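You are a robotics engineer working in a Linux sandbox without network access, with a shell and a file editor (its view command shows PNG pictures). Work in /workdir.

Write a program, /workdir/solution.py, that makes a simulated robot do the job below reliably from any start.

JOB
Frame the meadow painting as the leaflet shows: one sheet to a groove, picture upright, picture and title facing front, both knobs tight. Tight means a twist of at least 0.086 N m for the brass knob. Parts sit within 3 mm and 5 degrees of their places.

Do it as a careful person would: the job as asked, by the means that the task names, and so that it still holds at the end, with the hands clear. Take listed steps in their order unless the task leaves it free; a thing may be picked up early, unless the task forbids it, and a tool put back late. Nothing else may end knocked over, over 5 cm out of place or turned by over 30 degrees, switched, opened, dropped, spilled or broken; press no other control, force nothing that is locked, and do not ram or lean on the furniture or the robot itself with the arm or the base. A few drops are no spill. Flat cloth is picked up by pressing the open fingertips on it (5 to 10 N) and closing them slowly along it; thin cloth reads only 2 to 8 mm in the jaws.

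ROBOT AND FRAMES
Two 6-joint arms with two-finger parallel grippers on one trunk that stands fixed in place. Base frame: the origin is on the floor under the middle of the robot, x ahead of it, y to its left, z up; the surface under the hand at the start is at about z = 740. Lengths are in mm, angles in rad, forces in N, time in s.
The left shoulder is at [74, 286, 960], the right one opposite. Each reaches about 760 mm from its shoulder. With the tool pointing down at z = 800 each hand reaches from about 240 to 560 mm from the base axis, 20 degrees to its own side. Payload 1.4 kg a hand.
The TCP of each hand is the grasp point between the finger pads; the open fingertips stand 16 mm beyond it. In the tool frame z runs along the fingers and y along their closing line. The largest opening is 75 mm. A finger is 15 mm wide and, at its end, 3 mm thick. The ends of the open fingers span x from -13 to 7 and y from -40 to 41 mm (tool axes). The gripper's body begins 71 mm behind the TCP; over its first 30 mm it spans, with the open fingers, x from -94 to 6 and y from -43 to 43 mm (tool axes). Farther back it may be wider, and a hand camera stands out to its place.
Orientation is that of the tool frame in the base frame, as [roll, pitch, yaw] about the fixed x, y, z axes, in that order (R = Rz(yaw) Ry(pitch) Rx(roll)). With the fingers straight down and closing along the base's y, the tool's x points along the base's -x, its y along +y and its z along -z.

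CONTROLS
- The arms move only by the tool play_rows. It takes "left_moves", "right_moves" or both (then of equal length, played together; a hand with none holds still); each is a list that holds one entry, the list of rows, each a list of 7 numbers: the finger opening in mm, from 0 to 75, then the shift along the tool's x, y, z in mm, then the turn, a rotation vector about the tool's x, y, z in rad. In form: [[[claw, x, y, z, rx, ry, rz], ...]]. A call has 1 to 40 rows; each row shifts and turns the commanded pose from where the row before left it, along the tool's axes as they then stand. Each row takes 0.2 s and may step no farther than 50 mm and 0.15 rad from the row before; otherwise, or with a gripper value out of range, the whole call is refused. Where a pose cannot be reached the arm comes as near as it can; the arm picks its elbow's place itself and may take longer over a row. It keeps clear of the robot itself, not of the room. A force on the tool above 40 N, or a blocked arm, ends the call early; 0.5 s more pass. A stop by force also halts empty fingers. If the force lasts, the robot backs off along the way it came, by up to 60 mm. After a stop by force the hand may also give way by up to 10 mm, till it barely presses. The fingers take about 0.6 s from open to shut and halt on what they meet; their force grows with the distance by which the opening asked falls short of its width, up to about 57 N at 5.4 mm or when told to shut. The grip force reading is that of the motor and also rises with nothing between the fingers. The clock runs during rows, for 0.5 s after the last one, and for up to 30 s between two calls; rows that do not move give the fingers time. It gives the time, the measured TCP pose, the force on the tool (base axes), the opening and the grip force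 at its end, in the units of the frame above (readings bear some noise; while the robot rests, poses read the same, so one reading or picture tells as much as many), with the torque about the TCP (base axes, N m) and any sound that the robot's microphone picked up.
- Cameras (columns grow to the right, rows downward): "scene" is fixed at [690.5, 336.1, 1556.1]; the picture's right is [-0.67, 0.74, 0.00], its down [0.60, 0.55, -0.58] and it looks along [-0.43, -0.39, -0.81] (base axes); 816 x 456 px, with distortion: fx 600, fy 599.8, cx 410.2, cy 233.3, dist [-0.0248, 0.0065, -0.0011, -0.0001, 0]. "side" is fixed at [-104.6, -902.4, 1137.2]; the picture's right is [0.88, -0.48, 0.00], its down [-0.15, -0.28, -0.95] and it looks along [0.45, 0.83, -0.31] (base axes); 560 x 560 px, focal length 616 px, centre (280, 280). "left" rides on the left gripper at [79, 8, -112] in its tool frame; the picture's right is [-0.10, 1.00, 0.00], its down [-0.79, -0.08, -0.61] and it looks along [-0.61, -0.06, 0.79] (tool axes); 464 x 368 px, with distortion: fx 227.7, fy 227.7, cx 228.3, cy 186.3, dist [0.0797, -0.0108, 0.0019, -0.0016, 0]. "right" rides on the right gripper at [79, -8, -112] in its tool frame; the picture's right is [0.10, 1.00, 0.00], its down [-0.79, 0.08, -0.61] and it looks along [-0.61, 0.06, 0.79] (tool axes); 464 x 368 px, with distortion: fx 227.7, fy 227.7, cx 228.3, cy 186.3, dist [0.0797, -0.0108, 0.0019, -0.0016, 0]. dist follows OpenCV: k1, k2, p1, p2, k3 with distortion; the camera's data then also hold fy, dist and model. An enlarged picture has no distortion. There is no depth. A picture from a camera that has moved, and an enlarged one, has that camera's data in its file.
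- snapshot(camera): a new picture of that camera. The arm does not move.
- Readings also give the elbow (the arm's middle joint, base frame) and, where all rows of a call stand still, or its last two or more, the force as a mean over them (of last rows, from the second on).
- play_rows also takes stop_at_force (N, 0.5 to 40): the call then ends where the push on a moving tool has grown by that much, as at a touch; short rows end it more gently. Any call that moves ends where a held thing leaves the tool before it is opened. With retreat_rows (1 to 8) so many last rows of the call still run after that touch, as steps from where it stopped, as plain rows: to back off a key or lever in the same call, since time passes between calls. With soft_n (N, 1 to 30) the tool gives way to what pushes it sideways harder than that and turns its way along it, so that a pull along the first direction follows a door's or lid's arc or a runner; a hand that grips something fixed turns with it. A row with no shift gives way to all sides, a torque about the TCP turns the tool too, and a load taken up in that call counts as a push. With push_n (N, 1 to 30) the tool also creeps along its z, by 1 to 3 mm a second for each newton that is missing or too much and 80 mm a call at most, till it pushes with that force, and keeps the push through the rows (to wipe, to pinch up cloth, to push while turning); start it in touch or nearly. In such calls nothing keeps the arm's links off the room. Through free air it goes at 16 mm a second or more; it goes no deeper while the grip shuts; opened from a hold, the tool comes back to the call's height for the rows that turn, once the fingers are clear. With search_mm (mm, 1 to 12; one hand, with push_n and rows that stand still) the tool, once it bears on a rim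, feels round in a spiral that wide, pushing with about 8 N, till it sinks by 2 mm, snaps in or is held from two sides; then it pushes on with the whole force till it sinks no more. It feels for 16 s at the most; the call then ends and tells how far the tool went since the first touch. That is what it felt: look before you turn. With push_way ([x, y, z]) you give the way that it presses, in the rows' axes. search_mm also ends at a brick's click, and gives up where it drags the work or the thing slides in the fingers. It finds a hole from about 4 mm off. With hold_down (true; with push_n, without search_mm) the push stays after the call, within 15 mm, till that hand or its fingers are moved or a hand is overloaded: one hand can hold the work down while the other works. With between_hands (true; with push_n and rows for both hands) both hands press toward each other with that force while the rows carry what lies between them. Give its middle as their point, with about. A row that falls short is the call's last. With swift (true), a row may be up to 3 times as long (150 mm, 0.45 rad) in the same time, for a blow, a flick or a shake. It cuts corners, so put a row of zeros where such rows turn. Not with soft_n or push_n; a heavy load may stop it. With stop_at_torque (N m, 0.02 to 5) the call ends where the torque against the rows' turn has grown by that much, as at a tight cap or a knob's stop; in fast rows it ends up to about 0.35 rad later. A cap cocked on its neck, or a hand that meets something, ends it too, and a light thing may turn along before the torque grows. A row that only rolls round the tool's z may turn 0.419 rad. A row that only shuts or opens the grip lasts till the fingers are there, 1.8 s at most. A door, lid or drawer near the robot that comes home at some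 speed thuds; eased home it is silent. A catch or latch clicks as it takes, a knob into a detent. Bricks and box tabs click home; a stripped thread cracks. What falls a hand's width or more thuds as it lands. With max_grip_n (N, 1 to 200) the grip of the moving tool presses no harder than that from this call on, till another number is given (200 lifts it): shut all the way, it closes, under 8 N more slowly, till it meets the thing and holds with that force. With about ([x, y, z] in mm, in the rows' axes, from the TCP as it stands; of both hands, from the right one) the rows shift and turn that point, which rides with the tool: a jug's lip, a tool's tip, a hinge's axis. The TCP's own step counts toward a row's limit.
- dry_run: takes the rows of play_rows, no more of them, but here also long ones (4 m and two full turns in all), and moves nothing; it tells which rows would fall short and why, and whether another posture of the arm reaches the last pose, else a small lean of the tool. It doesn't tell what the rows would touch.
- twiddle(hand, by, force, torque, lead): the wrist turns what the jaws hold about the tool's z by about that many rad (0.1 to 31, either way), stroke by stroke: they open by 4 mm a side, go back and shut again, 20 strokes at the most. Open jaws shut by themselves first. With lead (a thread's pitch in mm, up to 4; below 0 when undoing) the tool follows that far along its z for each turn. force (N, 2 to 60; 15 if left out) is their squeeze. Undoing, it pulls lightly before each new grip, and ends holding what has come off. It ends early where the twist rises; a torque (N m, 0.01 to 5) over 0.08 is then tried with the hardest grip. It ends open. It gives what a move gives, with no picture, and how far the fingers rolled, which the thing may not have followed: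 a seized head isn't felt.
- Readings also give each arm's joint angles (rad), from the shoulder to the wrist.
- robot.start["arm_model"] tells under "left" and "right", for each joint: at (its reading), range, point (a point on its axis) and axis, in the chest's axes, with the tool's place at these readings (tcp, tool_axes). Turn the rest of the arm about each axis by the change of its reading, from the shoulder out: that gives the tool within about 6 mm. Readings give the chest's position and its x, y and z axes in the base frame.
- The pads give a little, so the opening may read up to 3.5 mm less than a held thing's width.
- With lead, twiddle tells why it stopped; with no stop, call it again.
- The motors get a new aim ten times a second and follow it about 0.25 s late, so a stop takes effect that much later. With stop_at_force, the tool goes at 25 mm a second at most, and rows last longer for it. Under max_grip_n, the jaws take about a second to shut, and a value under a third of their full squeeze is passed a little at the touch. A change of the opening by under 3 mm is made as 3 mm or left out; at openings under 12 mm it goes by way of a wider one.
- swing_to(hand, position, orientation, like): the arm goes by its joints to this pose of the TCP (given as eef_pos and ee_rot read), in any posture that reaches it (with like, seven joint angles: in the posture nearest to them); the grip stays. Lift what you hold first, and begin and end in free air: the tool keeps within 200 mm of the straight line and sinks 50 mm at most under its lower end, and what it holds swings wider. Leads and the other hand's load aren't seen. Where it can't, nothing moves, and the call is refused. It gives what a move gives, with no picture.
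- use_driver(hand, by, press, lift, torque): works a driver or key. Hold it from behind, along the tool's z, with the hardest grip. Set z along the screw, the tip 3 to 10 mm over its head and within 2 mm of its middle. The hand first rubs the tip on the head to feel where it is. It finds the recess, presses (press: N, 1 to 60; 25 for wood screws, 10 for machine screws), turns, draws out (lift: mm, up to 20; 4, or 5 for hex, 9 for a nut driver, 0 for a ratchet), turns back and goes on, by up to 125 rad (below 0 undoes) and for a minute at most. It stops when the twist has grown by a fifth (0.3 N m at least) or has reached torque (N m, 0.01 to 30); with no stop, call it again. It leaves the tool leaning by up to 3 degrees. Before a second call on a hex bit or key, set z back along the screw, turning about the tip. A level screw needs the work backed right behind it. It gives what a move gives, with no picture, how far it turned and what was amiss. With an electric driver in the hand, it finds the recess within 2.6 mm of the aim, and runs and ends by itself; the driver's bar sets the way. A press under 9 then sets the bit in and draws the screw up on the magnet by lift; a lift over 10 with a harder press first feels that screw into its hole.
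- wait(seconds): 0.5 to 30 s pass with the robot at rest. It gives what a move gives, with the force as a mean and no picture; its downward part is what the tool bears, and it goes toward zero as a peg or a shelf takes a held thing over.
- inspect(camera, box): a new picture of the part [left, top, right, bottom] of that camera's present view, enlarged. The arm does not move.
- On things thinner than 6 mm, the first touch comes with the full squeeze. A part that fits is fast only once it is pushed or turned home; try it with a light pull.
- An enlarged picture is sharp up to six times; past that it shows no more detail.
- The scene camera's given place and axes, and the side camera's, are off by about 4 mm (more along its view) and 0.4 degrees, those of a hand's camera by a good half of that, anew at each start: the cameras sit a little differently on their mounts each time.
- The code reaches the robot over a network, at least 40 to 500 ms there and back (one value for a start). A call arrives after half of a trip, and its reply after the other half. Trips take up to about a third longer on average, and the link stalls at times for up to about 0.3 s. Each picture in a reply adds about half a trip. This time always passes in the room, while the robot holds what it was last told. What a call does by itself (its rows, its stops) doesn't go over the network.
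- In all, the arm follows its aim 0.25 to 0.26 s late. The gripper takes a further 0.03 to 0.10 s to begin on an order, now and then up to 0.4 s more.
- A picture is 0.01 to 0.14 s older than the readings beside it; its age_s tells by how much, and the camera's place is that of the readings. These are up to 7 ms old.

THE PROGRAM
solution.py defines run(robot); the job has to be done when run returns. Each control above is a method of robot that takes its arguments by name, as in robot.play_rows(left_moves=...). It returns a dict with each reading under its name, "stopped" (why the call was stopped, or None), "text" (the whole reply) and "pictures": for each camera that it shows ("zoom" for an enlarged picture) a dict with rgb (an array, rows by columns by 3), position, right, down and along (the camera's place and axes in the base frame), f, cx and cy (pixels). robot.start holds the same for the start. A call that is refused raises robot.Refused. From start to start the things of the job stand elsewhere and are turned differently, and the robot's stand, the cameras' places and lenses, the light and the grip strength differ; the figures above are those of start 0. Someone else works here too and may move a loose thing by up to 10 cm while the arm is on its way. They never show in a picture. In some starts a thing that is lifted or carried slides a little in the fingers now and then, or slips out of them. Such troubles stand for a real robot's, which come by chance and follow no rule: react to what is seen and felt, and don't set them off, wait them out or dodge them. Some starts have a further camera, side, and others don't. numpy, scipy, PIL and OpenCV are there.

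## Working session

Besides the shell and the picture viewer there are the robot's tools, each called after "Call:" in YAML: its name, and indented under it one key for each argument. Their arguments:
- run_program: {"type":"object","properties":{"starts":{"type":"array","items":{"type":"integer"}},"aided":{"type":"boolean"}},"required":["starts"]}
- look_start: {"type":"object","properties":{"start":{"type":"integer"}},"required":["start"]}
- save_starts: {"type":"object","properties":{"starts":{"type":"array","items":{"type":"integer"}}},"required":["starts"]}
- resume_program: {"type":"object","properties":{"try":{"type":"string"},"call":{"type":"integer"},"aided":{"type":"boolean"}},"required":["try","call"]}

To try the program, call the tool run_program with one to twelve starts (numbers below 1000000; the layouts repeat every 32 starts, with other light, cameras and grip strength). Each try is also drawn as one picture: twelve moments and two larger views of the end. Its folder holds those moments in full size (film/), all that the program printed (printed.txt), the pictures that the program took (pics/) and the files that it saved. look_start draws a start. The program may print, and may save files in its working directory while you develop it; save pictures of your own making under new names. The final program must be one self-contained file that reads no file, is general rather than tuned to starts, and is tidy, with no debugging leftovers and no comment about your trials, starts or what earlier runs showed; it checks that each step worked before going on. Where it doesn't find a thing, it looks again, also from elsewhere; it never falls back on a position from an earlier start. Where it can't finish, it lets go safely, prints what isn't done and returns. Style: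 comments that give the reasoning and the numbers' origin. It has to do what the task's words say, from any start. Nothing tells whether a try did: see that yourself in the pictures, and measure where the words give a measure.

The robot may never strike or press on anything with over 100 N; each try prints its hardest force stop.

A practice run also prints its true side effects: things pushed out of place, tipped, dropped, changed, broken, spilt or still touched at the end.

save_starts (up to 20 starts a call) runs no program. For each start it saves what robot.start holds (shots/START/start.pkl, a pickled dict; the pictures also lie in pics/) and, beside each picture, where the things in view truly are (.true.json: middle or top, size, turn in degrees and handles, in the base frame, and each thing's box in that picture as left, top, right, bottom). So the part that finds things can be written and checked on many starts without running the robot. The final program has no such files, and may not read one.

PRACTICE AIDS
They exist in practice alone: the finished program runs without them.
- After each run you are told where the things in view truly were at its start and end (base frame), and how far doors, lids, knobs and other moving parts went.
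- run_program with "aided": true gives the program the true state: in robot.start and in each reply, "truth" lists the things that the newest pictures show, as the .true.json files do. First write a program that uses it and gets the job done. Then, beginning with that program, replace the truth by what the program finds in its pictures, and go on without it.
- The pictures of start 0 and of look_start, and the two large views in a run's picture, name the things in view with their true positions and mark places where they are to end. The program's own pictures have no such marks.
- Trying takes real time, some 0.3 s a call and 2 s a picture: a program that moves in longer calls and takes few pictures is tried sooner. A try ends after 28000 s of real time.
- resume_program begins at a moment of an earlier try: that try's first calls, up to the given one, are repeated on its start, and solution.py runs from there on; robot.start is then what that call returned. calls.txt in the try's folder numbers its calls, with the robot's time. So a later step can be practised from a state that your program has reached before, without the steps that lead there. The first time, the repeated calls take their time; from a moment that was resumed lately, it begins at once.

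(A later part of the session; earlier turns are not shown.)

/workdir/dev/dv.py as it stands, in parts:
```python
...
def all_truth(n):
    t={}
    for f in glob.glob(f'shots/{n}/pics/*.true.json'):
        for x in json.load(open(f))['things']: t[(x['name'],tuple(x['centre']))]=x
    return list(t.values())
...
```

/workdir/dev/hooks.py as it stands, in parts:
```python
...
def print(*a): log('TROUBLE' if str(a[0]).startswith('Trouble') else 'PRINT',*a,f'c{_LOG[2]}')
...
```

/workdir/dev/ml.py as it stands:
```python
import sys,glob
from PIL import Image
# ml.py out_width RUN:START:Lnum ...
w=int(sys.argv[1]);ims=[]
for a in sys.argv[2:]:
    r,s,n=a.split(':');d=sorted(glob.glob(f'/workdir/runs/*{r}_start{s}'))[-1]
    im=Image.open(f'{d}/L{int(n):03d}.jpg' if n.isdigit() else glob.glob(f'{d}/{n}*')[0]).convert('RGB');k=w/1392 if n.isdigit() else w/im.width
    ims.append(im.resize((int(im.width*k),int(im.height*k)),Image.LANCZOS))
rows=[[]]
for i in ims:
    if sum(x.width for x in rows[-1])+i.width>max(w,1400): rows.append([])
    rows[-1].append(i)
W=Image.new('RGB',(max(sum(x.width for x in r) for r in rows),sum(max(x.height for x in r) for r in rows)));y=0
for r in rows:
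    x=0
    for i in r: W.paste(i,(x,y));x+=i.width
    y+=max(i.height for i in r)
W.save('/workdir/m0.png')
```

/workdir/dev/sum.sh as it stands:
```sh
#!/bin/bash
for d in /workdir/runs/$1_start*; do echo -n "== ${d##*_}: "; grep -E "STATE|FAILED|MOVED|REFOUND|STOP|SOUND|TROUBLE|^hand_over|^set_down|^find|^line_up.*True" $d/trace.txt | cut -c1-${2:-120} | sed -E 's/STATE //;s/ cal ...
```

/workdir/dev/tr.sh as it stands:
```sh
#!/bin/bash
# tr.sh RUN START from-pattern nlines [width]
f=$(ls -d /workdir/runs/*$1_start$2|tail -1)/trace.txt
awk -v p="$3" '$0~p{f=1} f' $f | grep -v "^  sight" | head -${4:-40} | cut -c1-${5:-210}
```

Call:
run_program:
  starts: [3,13,4,2]
  aided: true

```text
start 3: the program ran to its end; ended at 1196 s after 504 calls; force stops 0; side effects: none; picture: runs/031_start3/film.png
truly, at the start (base frame, mm): frame foot middle [512.0, -26.0, 751.0], turned -82.0 degrees; frame upright middle [534.0, -208.0, 845.0], turned -93.0 degrees; frame upright middle [530.0, -278.0, 845.0], turned -93.0 degrees; bottom rail middle [584.0, -392.0, 760.0], turned -55.0 degrees; top rail middle [407.0, -335.0, 771.0], turned -93.0 degrees; title block middle [305.0, -262.0, 752.0], turned 10.0 degrees; clear pane middle [419.0, 316.0, 823.0], turned -88.0 degrees; window mount middle [421.0, 176.0, 823.0], turned -88.0 degrees; meadow painting middle [522.0, 320.0, 823.0], turned -88.0 degrees; backing board middle [527.0, 180.0, 823.0], turned -88.0 degrees; brass knob middle [411.0, -185.0, 772.0], turned -93.0 degrees; brass knob middle [409.0, -230.0, 772.0], turned -93.0 degrees; sheet rack middle [471.0, 248.0, 755.0], turned -88.0 degrees; frame parts board middle [468.0, -293.0, 750.0], turned -93.0 degrees
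truly, at the end (base frame, mm): frame foot middle [512.0, -26.0, 751.0], turned -82.0 degrees; frame upright middle [534.0, -208.0, 845.0], turned -93.0 degrees; frame upright middle [530.0, -278.0, 845.0], turned -93.0 degrees; bottom rail middle [584.0, -392.0, 760.0], turned -55.0 degrees; top rail middle [466.0, -308.0, 771.0], turned -90.0 degrees; title block middle [305.0, -262.0, 752.0], turned 10.0 degrees; clear pane middle [419.0, 316.0, 823.0], turned -88.0 degrees; window mount middle [421.0, 176.0, 823.0], turned -88.0 degrees; meadow painting middle [522.0, 320.0, 823.0], turned -88.0 degrees; backing board middle [527.0, 180.0, 823.0], turned -88.0 degrees; brass knob middle [411.0, -185.0, 772.0], turned -93.0 degrees; brass knob middle [409.0, -230.0, 772.0], turned -93.0 degrees; frame parts board middle [468.0, -293.0, 750.0], turned -93.0 degrees; sheet rack middle [471.0, 248.0, 755.0], turned -88.0 degrees

start 13: the program ran to its end; ended at 1765 s after 1004 calls; force stops 0; side effects: none; picture: runs/031_start13/film.png
truly, at the start (base frame, mm): frame foot middle [447.0, -16.0, 751.0], turned -81.0 degrees; frame upright middle [467.0, -234.0, 845.0], turned -88.0 degrees; frame upright middle [469.0, -304.0, 845.0], turned -88.0 degrees; bottom rail middle [529.0, -451.0, 754.0], turned -114.0 degrees; top rail middle [351.0, -371.0, 771.0], turned -88.0 degrees; title block middle [294.0, -136.0, 752.0], turned 170.0 degrees; clear pane middle [390.0, 327.0, 823.0], turned -96.0 degrees; window mount middle [372.0, 188.0, 823.0], turned -96.0 degrees; meadow painting middle [492.0, 316.0, 823.0], turned -96.0 degrees; backing board middle [477.0, 177.0, 823.0], turned -96.0 degrees; brass knob middle [342.0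, -221.0, 772.0], turned -88.0 degrees; brass knob middle [344.0, -266.0, 772.0], turned -88.0 degrees; sheet rack middle [431.0, 252.0, 755.0], turned -96.0 degrees; frame parts board middle [407.0, -324.0, 750.0], turned -88.0 degrees; frame leaflet middle [675.0, -40.0, 873.0], turned -88.0 degrees
truly, at the end (base frame, mm): frame foot middle [435.0, -20.0, 751.0], turned -89.0 degrees; frame upright middle [450.0, -81.0, 846.0], turned -90.0 degrees; frame upright middle [448.0, 41.0, 846.0], turned 90.0 degrees; bottom rail middle [449.0, -20.0, 767.0], turned 91.0 degrees; top rail middle [448.0, -19.0, 929.0], turned 91.0 degrees; title block middle [405.0, -20.0, 766.0], turned -89.0 degrees; clear pane middle [440.0, -21.0, 850.0], turned -89.0 degrees; window mount middle [446.0, -21.0, 850.0], turned -89.0 degrees; meadow painting middle [452.0, -21.0, 850.0], turned -89.0 degrees; backing board middle [458.0, -21.0, 850.0], turned -89.0 degrees; brass knob middle [450.0, -84.0, 950.0], turned -100.0 degrees; brass knob middle [448.0, 44.0, 950.0], turned 20.0 degrees; frame parts board middle [407.0, -324.0, 750.0], turned -88.0 degrees; sheet rack middle [432.0, 253.0, 755.0], turned -96.0 degrees

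start 4: the program ran to its end; ended at 1886 s after 981 calls; force stops 0; side effects: none; picture: runs/031_start4/film.png
truly, at the start (base frame, mm): frame foot middle [459.0, 77.0, 751.0], turned -94.0 degrees; frame upright middle [482.0, -96.0, 845.0], turned -82.0 degrees; frame upright middle [492.0, -166.0, 845.0], turned -82.0 degrees; bottom rail middle [582.0, -221.0, 756.0], turned 127.0 degrees; top rail middle [382.0, -245.0, 771.0], turned -82.0 degrees; title block middle [549.0, 79.0, 752.0], turned -105.0 degrees; clear pane middle [345.0, 417.0, 823.0], turned -82.0 degrees; window mount middle [360.0, 278.0, 823.0], turned -82.0 degrees; meadow painting middle [446.0, 431.0, 823.0], turned -82.0 degrees; backing board middle [465.0, 292.0, 823.0], turned -82.0 degrees; brass knob middle [357.0, -97.0, 772.0], turned -82.0 degrees; brass knob middle [363.0, -142.0, 772.0], turned -82.0 degrees; sheet rack middle [403.0, 354.0, 755.0], turned -82.0 degrees; frame parts board middle [433.0, -192.0, 750.0], turned -82.0 degrees; frame leaflet middle [678.0, 80.0, 873.0], turned -90.0 degrees
truly, at the end (base frame, mm): frame foot middle [424.0, 60.0, 751.0], turned -90.0 degrees; frame upright middle [439.0, 0.0, 847.0], turned -90.0 degrees; frame upright middle [439.0, 121.0, 847.0], turned 89.0 degrees; bottom rail middle [439.0, 60.0, 767.0], turned 90.0 degrees; top rail middle [438.0, 60.0, 929.0], turned -89.0 degrees; title block middle [395.0, 60.0, 766.0], turned -90.0 degrees; clear pane middle [429.0, 60.0, 850.0], turned -90.0 degrees; window mount middle [435.0, 60.0, 850.0], turned -90.0 degrees; meadow painting middle [442.0, 60.0, 850.0], turned -90.0 degrees; backing board middle [448.0, 60.0, 850.0], turned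 -90.0 degrees; brass knob middle [439.0, -3.0, 950.0], turned -59.0 degrees; brass knob middle [439.0, 124.0, 950.0], turned -62.0 degrees; sheet rack middle [403.0, 354.0, 755.0], turned -82.0 degrees; frame parts board middle [433.0, -192.0, 750.0], turned -82.0 degrees

start 2: the program ran to its end; ended at 2044 s after 1046 calls; force stops 0; side effects: none; picture: runs/031_start2/film.png
truly, at the start (base frame, mm): frame foot middle [491.0, -113.0, 751.0], turned -81.0 degrees; frame upright middle [503.0, -297.0, 845.0], turned -89.0 degrees; frame upright middle [504.0, -367.0, 845.0], turned -89.0 degrees; bottom rail middle [592.0, -189.0, 755.0], turned -83.0 degrees; top rail middle [385.0, -432.0, 771.0], turned -89.0 degrees; title block middle [309.0, -135.0, 752.0], turned -70.0 degrees; clear pane middle [428.0, 235.0, 823.0], turned -78.0 degrees; window mount middle [452.0, 97.0, 823.0], turned -78.0 degrees; meadow painting middle [528.0, 256.0, 823.0], turned -78.0 degrees; backing board middle [556.0, 119.0, 823.0], turned -78.0 degrees; brass knob middle [378.0, -282.0, 772.0], turned -89.0 degrees; brass knob middle [379.0, -327.0, 772.0], turned -89.0 degrees; sheet rack middle [490.0, 177.0, 755.0], turned -78.0 degrees; frame parts board middle [442.0, -386.0, 750.0], turned -89.0 degrees
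truly, at the end (base frame, mm): frame foot middle [417.0, -95.0, 751.0], turned -91.0 degrees; frame upright middle [430.0, -156.0, 846.0], turned -92.0 degrees; frame upright middle [433.0, -35.0, 847.0], turned 88.0 degrees; bottom rail middle [432.0, -95.0, 767.0], turned -91.0 degrees; top rail middle [431.0, -95.0, 929.0], turned -91.0 degrees; title block middle [388.0, -94.0, 766.0], turned -91.0 degrees; clear pane middle [422.0, -96.0, 850.0], turned -91.0 degrees; window mount middle [429.0, -96.0, 850.0], turned -91.0 degrees; meadow painting middle [434.0, -96.0, 850.0], turned -91.0 degrees; backing board middle [441.0, -96.0, 850.0], turned -91.0 degrees; brass knob middle [430.0, -159.0, 950.0], turned -25.0 degrees; brass knob middle [433.0, -32.0, 950.0], turned 19.0 degrees; frame parts board middle [442.0, -386.0, 750.0], turned -89.0 degrees; sheet rack middle [490.0, 177.0, 755.0], turned -78.0 degrees
```

```bash
cd /workdir; dev/sum.sh 031 | sed -E 's/ cpu[0-9]+//g; s/TROUBLE Trouble:/!/g'
```

```text
== start13:   MOVED frame foot [431.0 -18.0 751.0] -90.00 0 c132;first upright 136;second upright 185;bottom rail 222;HO;  MOVED frame foot [434.0 -19.0 751.0] -89.00 0 c278;! a corner of the bottom rail missed its way. c282;bottom rail 284;backing board 360;HO;meadow painting 416;HO;HO;window mount 482;clear pane 533;top rail 588;first knob 635;second knob 777;title block 963;
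== start2:   MOVED frame foot [416.0 -95.0 751.0] -90.00 0 c130;first upright 134;second upright 166;HO;bottom rail 208;SD;! the left hand missed the bottom rail. c235;bottom rail 242;SD;! the right hand missed the bottom rail. c264;bottom rail 271;SD;! the left hand missed the bottom rail. c298;bottom rail 305;SD;! the left hand missed the bottom rail. c331;bottom rail 338;HO;backing board 426;HO;meadow painting 481;window mount 539;clear pane 588;top rail 631;first knob 660;second knob 812;title block 987;SD;
== start3: ! the bottom rail is nowhere to be seen. c130;! the bottom rail is nowhere to be seen. c224;! the bottom rail is nowhere to be seen. c322;! the bottom rail is nowhere to be seen. c414;! the bottom rail is nowhere to be seen. c500;
== start4:   MOVED frame foot [424.0 60 751.0] -90.00 0 c132;SD;first upright 151;second upright 187;HO;bottom rail 230;HO;SD;backing board 340;HO;meadow painting 403;HO;window mount 453;clear pane 494;HO;top rail 550;first knob 589;second knob 783;title block 919;! the title block did not go in. c945;title block 947;
```

```bash
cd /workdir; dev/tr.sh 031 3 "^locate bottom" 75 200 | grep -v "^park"
```

```text
locate bottom rail c60
  suspects [290 -575.0] 0.17@245,-450 0.15@246,-453 0.15@245,-486
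  suspects [520 -575.0] 0.13@600,-645 0.12@600,-623 0.14@616,-615
  suspects [290 -345.0] 0.16@289,-271 0.15@314,-267 0.17@289,-264
  suspects [520 -345.0] 0.32@588,-395 0.30@586,-391 0.26@593,-403
  suspects [290 -115.0] 0.22@247,-119 0.22@247,-118 0.22@247,-129
  suspects [520 -115.0] 0.21@527,-241 0.16@519,-245 0.18@528,-245
  suspects [290 115.0] 0.13@170,136 0.13@165,226 0.09@260,-12
  suspects [520 115.0] 0.13@413,189 0.10@487,2 0.10@487,-9
  suspects [290 345.0] 0.18@237,261 0.17@220,261 0.14@220,261
  suspects [520 345.0] 0.21@389,300 0.18@391,261 0.15@411,252
  suspects [290 575.0] 0.34@423,545 0.34@423,556 0.34@424,526
  suspects [520 575.0] 0.35@423,537 0.34@423,551 0.34@424,504
    rival 46/0.16 s7.2 [401.0 564.0 756.0 73.0 69.0 -71.0]
    rival 50/0.17 s8.7 [396.0 565.0 756.0 68.0 -72.0 66.0]
    rival 20/0.10 s2.0 [390 555.0 756.0 -66.0 70 67.0]
    rival 46/0.16 s7.2 [402.0 564.0 756.0 68.0 -72.0 66.0]
    rival 0/0.00 s-0.0 [392.0 568.0 756.0 59.0 -76.0 58.0]
  confirm bottom rail False [423.0 537.0 756.0 126.0 2.0 -126.0] -> [392. 564. 756.] h-148 lean90 truth ([584.0, -392.0, 760.0], 35.0, 14) None c88
  L005 confirm bottom:50/0.17 bottom[0 0 -0.3 1.2 -1.8 0]
    rival 86/0.42 s25.3 [582.0 -401.0 749.0 -7.0 42.0 25.0]
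    rival 167/0.57 s33.4 [588.0 -389.0 752.0 -16.0 0 -154.0]
    rival 135/0.47 s27.3 [588.0 -386.0 750 1.0 14.0 28.0]
    rival 190/0.62 s36.5 [590 -396.0 752.0 -17.0 0 -154.0]
    rival 172/0.64 s37.8 [586.0 -377.0 750 1.0 11.0 27.0]
  confirm bottom rail False [588.0 -395.0 750 0 0 -149.0] -> [ 585. -377.  755.] h21 lean0 truth ([584.0, -392.0, 760.0], 35.0, 14) None c90
  L006 confirm bottom:172/0.64 bottom[1.1 -1.2 0.2 2.9 10.9 5.9]
    rival 156/0.45 s26.7 [242.0 -132.0 761.0 -1.0 -179.0 1.0]
    rival 227/0.69 s40.6 [246.0 -128.0 758.0 0 -102.0 0]
    rival 221/0.70 s40.9 [246.0 -103.0 760 141.0 -2.0 -112.0]
    rival 207/0.60 s35.2 [246.0 -118.0 761.0 139.0 -1.0 -114.0]
    rival 249/0.72 s41.8 [246.0 -126.0 763.0 -139.0 -4.0 111.0]
    rival 69/0.18 s10.4 [246.0 -127.0 764.0 -128.0 -8.0 112.0]
  confirm bottom rail False [247.0 -118.0 756.0 -127.0 0 -127.0] -> [ 241. -126.  762.] h14 lean103 truth ([584.0, -392.0, 760.0], 35.0, 14) None c94
  L007 confirm bottom:69/0.18 bottom[-1.2 0.8 -0.5 4.3 -5.1 -6.9]
    rival 121/0.55 s32.2 [401.0 321.0 756.0 4.0 1.0 -177.0]
    rival 131/0.52 s31.1 [399.0 308.0 758.0 -1.0 0 -177.0]
    rival 102/0.46 s27.0 [401.0 318.0 757.0 0 -2.0 3.0]
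    rival 157/0.60 s35.3 [404.0 311.0 773.0 -178.0 -6.0 -6.0]
    rival 156/0.59 s35.0 [404.0 311.0 773.0 -6.0 176.0 3.0]
  confirm bottom rail False [389.0 300 765.0 -1.0 90 1.0] -> [407. 310. 764.] h-178 lean180 truth ([584.0, -392.0, 760.0], 35.0, 14) None c96
  L008 confirm bottom:157/0.60 bottom[-3.9 -1.6 -3.9 1.7 3.9 -1.2]
  suspects [290 -575.0] 0.29@275,-694 0.30@294,-572 0.30@232,-553
  suspects [520 -575.0] 0.38@398,-602 0.36@398,-581 0.37@398,-589
  suspects [290 -345.0] 0.19@251,-280 0.20@251,-290 0.18@251,-289
  suspects [520 -345.0] 0.36@591,-395 0.34@591,-397 0.25@601,-393
  suspects [290 -115.0] 0.45@191,-241 0.42@199,-247 0.40@178,-233
  suspects [520 -115.0] 0.18@491,-46 0.17@483,-83 0.13@466,-68
  suspects [290 115.0] 0.47@175,207 0.46@189,214 0.43@200,63
  suspects [520 115.0] 0.29@432,130 0.29@432,139 0.28@433,118
  suspects [290 345.0] 0.26@178,300 0.31@253,430 0.31@254,421
  suspects [520 345.0] 0.23@389,381 0.25@379,404 0.25@384,407
  suspects [290 575.0] 0.29@229,540 0.27@228,490 0.15@206,627
  suspects [520 575.0] 0.26@644,617 0.23@410,675 0.24@637,616
    rival 170/0.55 s33.0 [242.0 86.0 758.0 -35.0 -85.0 -38.0]
    rival 164/0.56 s33.8 [231.0 76.0 755.0 -37.0 -84.0 -36.0]
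    rival 172/0.56 s33.7 [238.0 83.0 758.0 -99.0 43.0 100]
    rival 149/0.54 s32.6 [222.0 67.0 755.0 -38.0 -83.0 -35.0]
    rival 174/0.57 s34.3 [238.0 82.0 757.0 -36.0 -84.0 -37.0]
  confirm bottom rail False [224.0 88.0 756.0 -34.0 -85.0 -34.0] -> [235.  86. 756.] h88 lean90 truth ([584.0, -392.0, 760.0], 35.0, 14) None c122
  L009 confirm bottom:174/0.57 bottom[1.1 -0.6 -0.1 0.1 0.3 -0.1]
    rival 151/0.64 s38.4 [160 226.0 757.0 -120 -1.0 133.0]
    rival 157/0.64 s38.4 [160 225.0 758.0 1.0 -84.0 -1.0]
    rival 153/0.60 s35.8 [160 215.0 757.0 -119.0 -3.0 132.0]
    rival 161/0.61 s36.6 [160 211.0 757.0 0 -84.0 0]
    rival 193/0.70 s42.1 [171.0 216.0 758.0 123.0 -1.0 -131.0]
    rival 87/0.41 s22.6 [159.0 215.0 762.0 117.0 -1.0 -136.0]
  confirm bottom rail False [175.0 207.0 756.0 49.0 80 -49.0] -> [166. 216. 758.] h-169 lean86 truth ([584.0, -392.0, 760.0], 35.0, 14) None c126
  L010 confirm bottom:87/0.41 bottom[-3.2 0.6 12.3 0 -5.2 0.2]
    rival 113/0.42 s24.7 [203.0 -261.0 746.0 -2.0 -3.0 -1.0]
    rival 148/0.61 s36.1 [198.0 -255.0 752.0 -1.0 87.0 -2.0]
    rival 143/0.63 s37.4 [198.0 -240 753.0 -1.0 87.0 -2.0]
    rival 108/0.49 s29.3 [206.0 -227.0 747.0 3.0 -2.0 180]
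```

```bash
cd /workdir && python dev/ml.py 1392 031:3:6 031:3:7; cat dev/tiles.py | head -30; ls runs/031_start3/pics | sed -n 30,50p | tr '\n' ' '; grep -n "bottom rail" -h shots/*/pics/000_scene.true.json -A0 | head -0; python - <<'E'
exec(open('dev/off.py').read())
for n in range(20):
    T={t['name']:t for t in all_truth(n)}
    print(n,*[(k[:3],T[k]['centre'],T[k]['yaw'],T[k]['tilt']) for k in('bottom rail','title block') if k in T])
E
```

```text
exec(open('dev/off.py').read())
import re
def pic(f):
    d=json.load(open(f[:-3]+'json'));d['rgb']=np.array(Image.open(f).convert('RGB'));return d
def tile_world(n):
    D=rundir('026',n);R=Fake(n%32);R.start=dict(R.start);files=sorted(glob.glob(D+'/pics/*.png'))
    R.start['pictures']={**{k:v for k,v in R.start['pictures'].items() if k in HANDS},**{c:pic(f'{D}/pics/000_{c}.png') for c in('scene','side') if os.path.exists(f'{D}/pics/000_{c}.png')}}
    W=Fitter(R);R.W=W
    for name,(b,p) in STORED.items(): W.put(name,p,b)
    for l in open(D+'/trace.txt'):
        m=re.match(r'  confirm (\w+) True \[(.*?)\] ->',l)
        if m: v=[float(x) for x in m[2].split()];W.put(m[1],level(*v[:3],v[5]));W.lost.discard(m[1])
    for a in W.arms.values(): a.joints=a.goal=a.inverse(PARKED[a.hand])[0];a.aim=PARKED[a.hand]
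    last={c:[f for f in files if f.endswith(c+'.png')][-1] for c in W.fixed}
    zooms=[pic(f) for f in files if f>max(last.values()) and f.endswith('zoom.png')]
    R.snapshot=lambda camera:{'pictures':{camera:pic(last[camera])}}
    def inspect(camera,box):
        P=R.start['pictures'][camera];mine=[z for z in zooms if np.allclose(z['position'],P['position'],atol=.2)]
        c=(np.array(box[:2])+box[2:])/2;want=(c-(P['cx'],P['cy']))/P['f']
        return {'pictures':{'zoom':min(mine,key=lambda z:np.linalg.norm((np.array(z['rgb'].shape[1::-1])/2-(z['cx'],z['cy']))/z['f']-want))}}
    R.inspect=inspect
    T={t['name']:t for t in all_truth(n%32)}
    txt=open(D+'/printed.txt').read()
    return W,T
TRUE={2:((592,-189),(309,-135),(491,-113)),3:((584,-392),(305,-262),(512,-26)),4:((582,-221),(549,79),(459,77)),12:((439,-501),(239,-191),(379,-122)),13:((529,-451),(294,-136),(447,-16)),15:((337,-230),(282,-53),(445,-140)),16:((367,-324),(528,-265),(545,-140)),51:((318,-300),(328,-65),(444,-118))}
def true_xy(W,n,name): return np.array(TRUE[n][name=='title block'])+W.pose('foot')[:2,3]-TRUE[n][2]
def centre(name,p): c=SHAPES[name].corners;return carry(p.astype(float),[(c.min(0)+c.max(0))/2])[0]
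025_left.png 028_left.json 028_left.png 031_left.json 031_left.png 035_right.json 035_right.png 038_right.json 038_right.png 041_right.json 041_right.png 044_right.json 044_right.png 047_right.json 047_right.png 050_right.json 050_right.png 052_right.json 052_right.png 055_right.json 055_right.png 0 ('bot', [492.0, -307.0, 755.0], 71.0, 0) ('tit', [203.0, -118.0, 752.0], -130.0, 0)
1 ('bot', [282.0, -385.0, 755.0], 98.0, 0) ('tit', [287.0, -208.0, 752.0], -102.0, 0)
2 ('bot', [592.0, -189.0, 755.0], -83.0, 0) ('tit', [309.0, -135.0, 752.0], -70.0, 0)
3 ('bot', [584.0, -392.0, 760.0], -55.0, 14) ('tit', [305.0, -262.0, 752.0], 10.0, 0)
4 ('bot', [582.0, -221.0, 756.0], 127.0, 90) ('tit', [549.0, 79.0, 752.0], -105.0, 0)
5 ('bot', [364.0, -113.0, 755.0], 173.0, 0) ('tit', [343.0, -44.0, 752.0], -10.0, 0)
6 ('bot', [228.0, -351.0, 755.0], 79.0, 0) ('tit', [227.0, -240.0, 752.0], 134.0, 0)
7 ('bot', [245.0, -129.0, 755.0], -25.0, 0) ('tit', [248.0, 7.0, 752.0], -161.0, 0)
8 ('bot', [553.0, -301.0, 755.0], -71.0, 0) ('tit', [270.0, -220.0, 752.0], -23.0, 0)
9 ('bot', [336.0, -229.0, 755.0], -100.0, 0) ('tit', [305.0, 39.0, 752.0], -160.0, 0)
10 ('bot', [277.0, -312.0, 754.0], 61.0, 39) ('tit', [267.0, -69.0, 752.0], -97.0, 0)
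11 ('bot', [550.0, -348.0, 755.0], 97.0, 0) ('tit', [297.0, -41.0, 752.0], 79.0, 0)
12 ('bot', [439.0, -501.0, 766.0], -88.0, 0) ('tit', [239.0, -191.0, 752.0], -178.0, 0)
13 ('bot', [529.0, -451.0, 754.0], -114.0, 39) ('tit', [294.0, -136.0, 752.0], 170.0, 0)
14 ('bot', [542.0, -264.0, 755.0], -105.0, 0) ('tit', [333.0, -8.0, 752.0], -46.0, 0)
15 ('bot', [337.0, -230.0, 759.0], 117.0, 13) ('tit', [282.0, -53.0, 752.0], 73.0, 0)
16 ('bot', [367.0, -324.0, 755.0], 75.0, 0) ('tit', [528.0, -265.0, 752.0], -6.0, 0)
17 ('bot', [477.0, -398.0, 754.0], -151.0, 39) ('tit', [273.0, -64.0, 752.0], 179.0, 0)
18 ('bot', [261.0, -151.0, 755.0], 169.0, 0) ('tit', [510.0, -300.0, 752.0], 45.0, 0)
19 ('bot', [318.0, -300.0, 756.0], -161.0, 90) ('tit', [328.0, -65.0, 752.0], 81.0, 0)
```

View /workdir/m0.png

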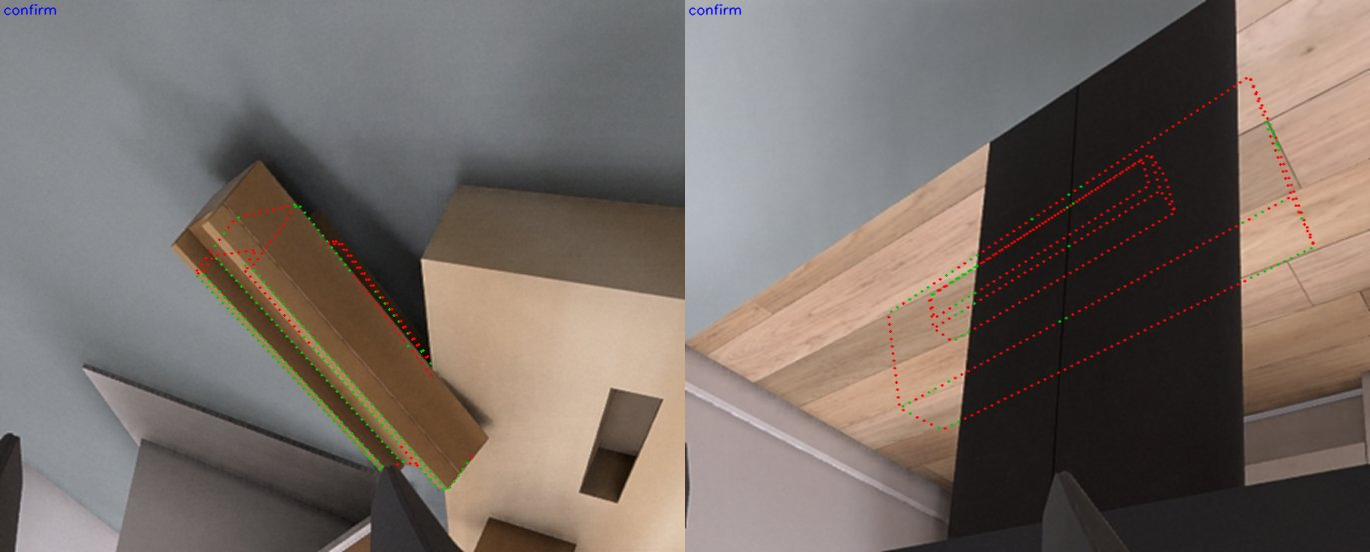

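```bash
cd /workdir && dev/tr.sh 031 2 "^STATE bottom" 110 190 | grep -vE "^park|rival|^retreat|^withdraw|^locate|^STATE" | head -75
```

```text
take right bottom rail tool[4 -23 21 -119 -119 16] c208
  L020 ri bottom:279/0.95 bottom[-0.6 -0.3 -0.6 -0.5 0.2 -0.1]
  settle 1.50 [0.4 -0.4 -1.1] trim [-0.5 -0.2 -2.0] c213
  settle 1.00 [-0.8 0.5 -0.5] trim [0 -1.9 -2.7] c216
  width 31.60 of 34.50 52.20 [-0.4 0 -0.5 0 0 0]
set_down right bottom rail  c218
  L021 ri bottom:120/0.65 bottom[2.2 1.7 -3.7 -5.2 0.3 1.1]
  settle 1 [-0.7 -0.5 -0.4] trim [1.5 0.7 -0.1] c224
let_go right bottom rail  c225
take left bottom rail tool[0 -6 24 -110 110 30] c227
  L022 le bottom:122/0.59 bottom[-0.3 -0.8 -4.3 -0.2 1.2 -1.0]
  settle 1.50 [0.4 -0.8 -1.6] trim [0 0 0] c232
  settle 1.00 [-0.8 0.3 -0.7] trim [0.6 -1.4 0] c234
TROUBLE Trouble: the left hand missed the bottom rail. c235
  confirm bottom rail True [350 72.0 746.0 1.0 1.0 -133.0] -> [356.  75. 754.] h47 lean40 truth ([340.0, 78.0, 754.0], 47.0, 39) None c242
  L023 confirm bottom:256/0.89 bottom[-0.1 1.0 0.5 -1.2 -0.8 -0.5]
take left bottom rail tool[4 27 21 -119 -119 16] c242
  L024 le bottom:215/0.94 bottom[-0.9 -0.6 -0.3 0.1 1.3 0.1]
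  settle 1.50 [-0.7 0 -1.7] trim [0 0 0] c246
  settle 1.00 [0.2 0 -0.1] trim [0.2 1.1 -1.3] c248
  width 31.60 of 34.50 51.60 [-0.6 0 -0.9 0 0.1 0]
set_down left bottom rail  c250
  L025 le bottom:55/0.48 bottom[0.5 -2.7 -3.4 2.5 -0.1 -0.2]
  settle 1 [-0.3 -0.7 -0.9] trim [0 0 0] c253
let_go left bottom rail  c254
take right bottom rail tool[0 6 24 110 110 -30] c256
  L026 ri bottom:111/0.55 bottom[1.6 -0.4 -3.7 -0.3 1.4 1.5]
  settle 1.50 [0.9 0.8 -0.9] trim [0 0 0] c261
  settle 1.00 [0.3 0.5 -0.2] trim [0.8 0.7 -0.8] c263
TROUBLE Trouble: the right hand missed the bottom rail. c264
  confirm bottom rail True [396.0 79.0 746.0 -2.0 0 136.0] -> [399.  81. 754.] h-43 lean40 truth ([384.0, 84.0, 754.0], 137.0, 39) None c271
  L027 confirm bottom:177/0.92 bottom[-0.8 2.4 0.9 0.8 -1.1 0.9]
take left bottom rail tool[4 -23 21 -119 -119 16] c271
  L028 le bottom:243/0.86 bottom[0.1 -1.3 -0.8 -0.2 1.6 -0.3]
  settle 1.50 [0.3 -1.0 0.3] trim [-0.3 -1.2 -0.1] c277
  settle 1.00 [-0.9 0.8 -0.7] trim [0.3 -1.7 -0.3] c280
  width 31.60 of 34.50 52.20 [0.4 0 -0.3 0 0.1 0]
set_down left bottom rail  c282
  L029 le bottom:112/0.63 bottom[-2.9 -3.5 -25.0 -3.8 0 1.0]
  settle 1 [0.8 -0.4 0.4] trim [0.1 -0.7 -1.2] c286
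let_go left bottom rail  c287
take left bottom rail tool[0 -6 24 -110 110 30] c289
  L030 le bottom:112/0.56 bottom[9.9 1.0 -4.5 -1.1 -13.2 -2.4]
  settle 1.50 [0.3 -0.5 -0.2] trim [-1.1 -1.0 -1.2] c294
  settle 1.00 [-2.8 0.6 -1.1] trim [-7.4 -1.1 -4.7] c297
TROUBLE Trouble: the left hand missed the bottom rail. c298
  confirm bottom rail True [352.0 207.0 745.0 20 -2.0 177.0] -> [351. 201. 754.] h-1 lean40 truth ([335.0, 203.0, 754.0], -1.0, 39) None c305
  L031 confirm bottom:242/0.78 bottom[-1.2 0.3 1.4 -0.9 2.2 0.3]
take left bottom rail tool[4 -23 21 -119 -119 16] c305
  L032 le bottom:247/0.85 bottom[0.3 -1.6 0.1 -0.7 0.6 -0.3]
  settle 1.50 [0.6 0.8 -1.9] trim [0 0 0] c310
  settle 1.00 [0.3 -0.5 0.1] trim [0.9 -1.2 -0.9] c313
  width 31.30 of 34.50 51.50 [-0.4 0 -0.5 0 -0.3 0]
set_down left bottom rail  c315
  L033 le bottom:105/0.55 bottom[0.8 -1.0 0.4 -0.1 0 -0.4]
  settle 1 [-0.7 0.5 -0.3] trim [-1.6 1.4 -2.1] c321
let_go left bottom rail  c322
take left bottom rail tool[0 -6 24 -110 110 30] c324
  L034 le bottom:117/0.58 bottom[3.4 2.4 -4.6 -0.5 4.2 -1.9]
```

```bash
cd /workdir && ls && wc -l dev/src/*.py
```

```text
__pycache__
dev
m0.png
m1.png
pics
runs
shots
solution.py
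start0
   235 dev/src/a_geom.py
   142 dev/src/b_shapes.py
   290 dev/src/c_vision.py
    88 dev/src/c_wscan.py
   154 dev/src/d_kin.py
   142 dev/src/e_grasps.py
   310 dev/src/f_bench.py
   305 dev/src/g_worker.py
   179 dev/src/h_find.py
   538 dev/src/i_job.py
    10 dev/src/z_run.py
  2393 total
```

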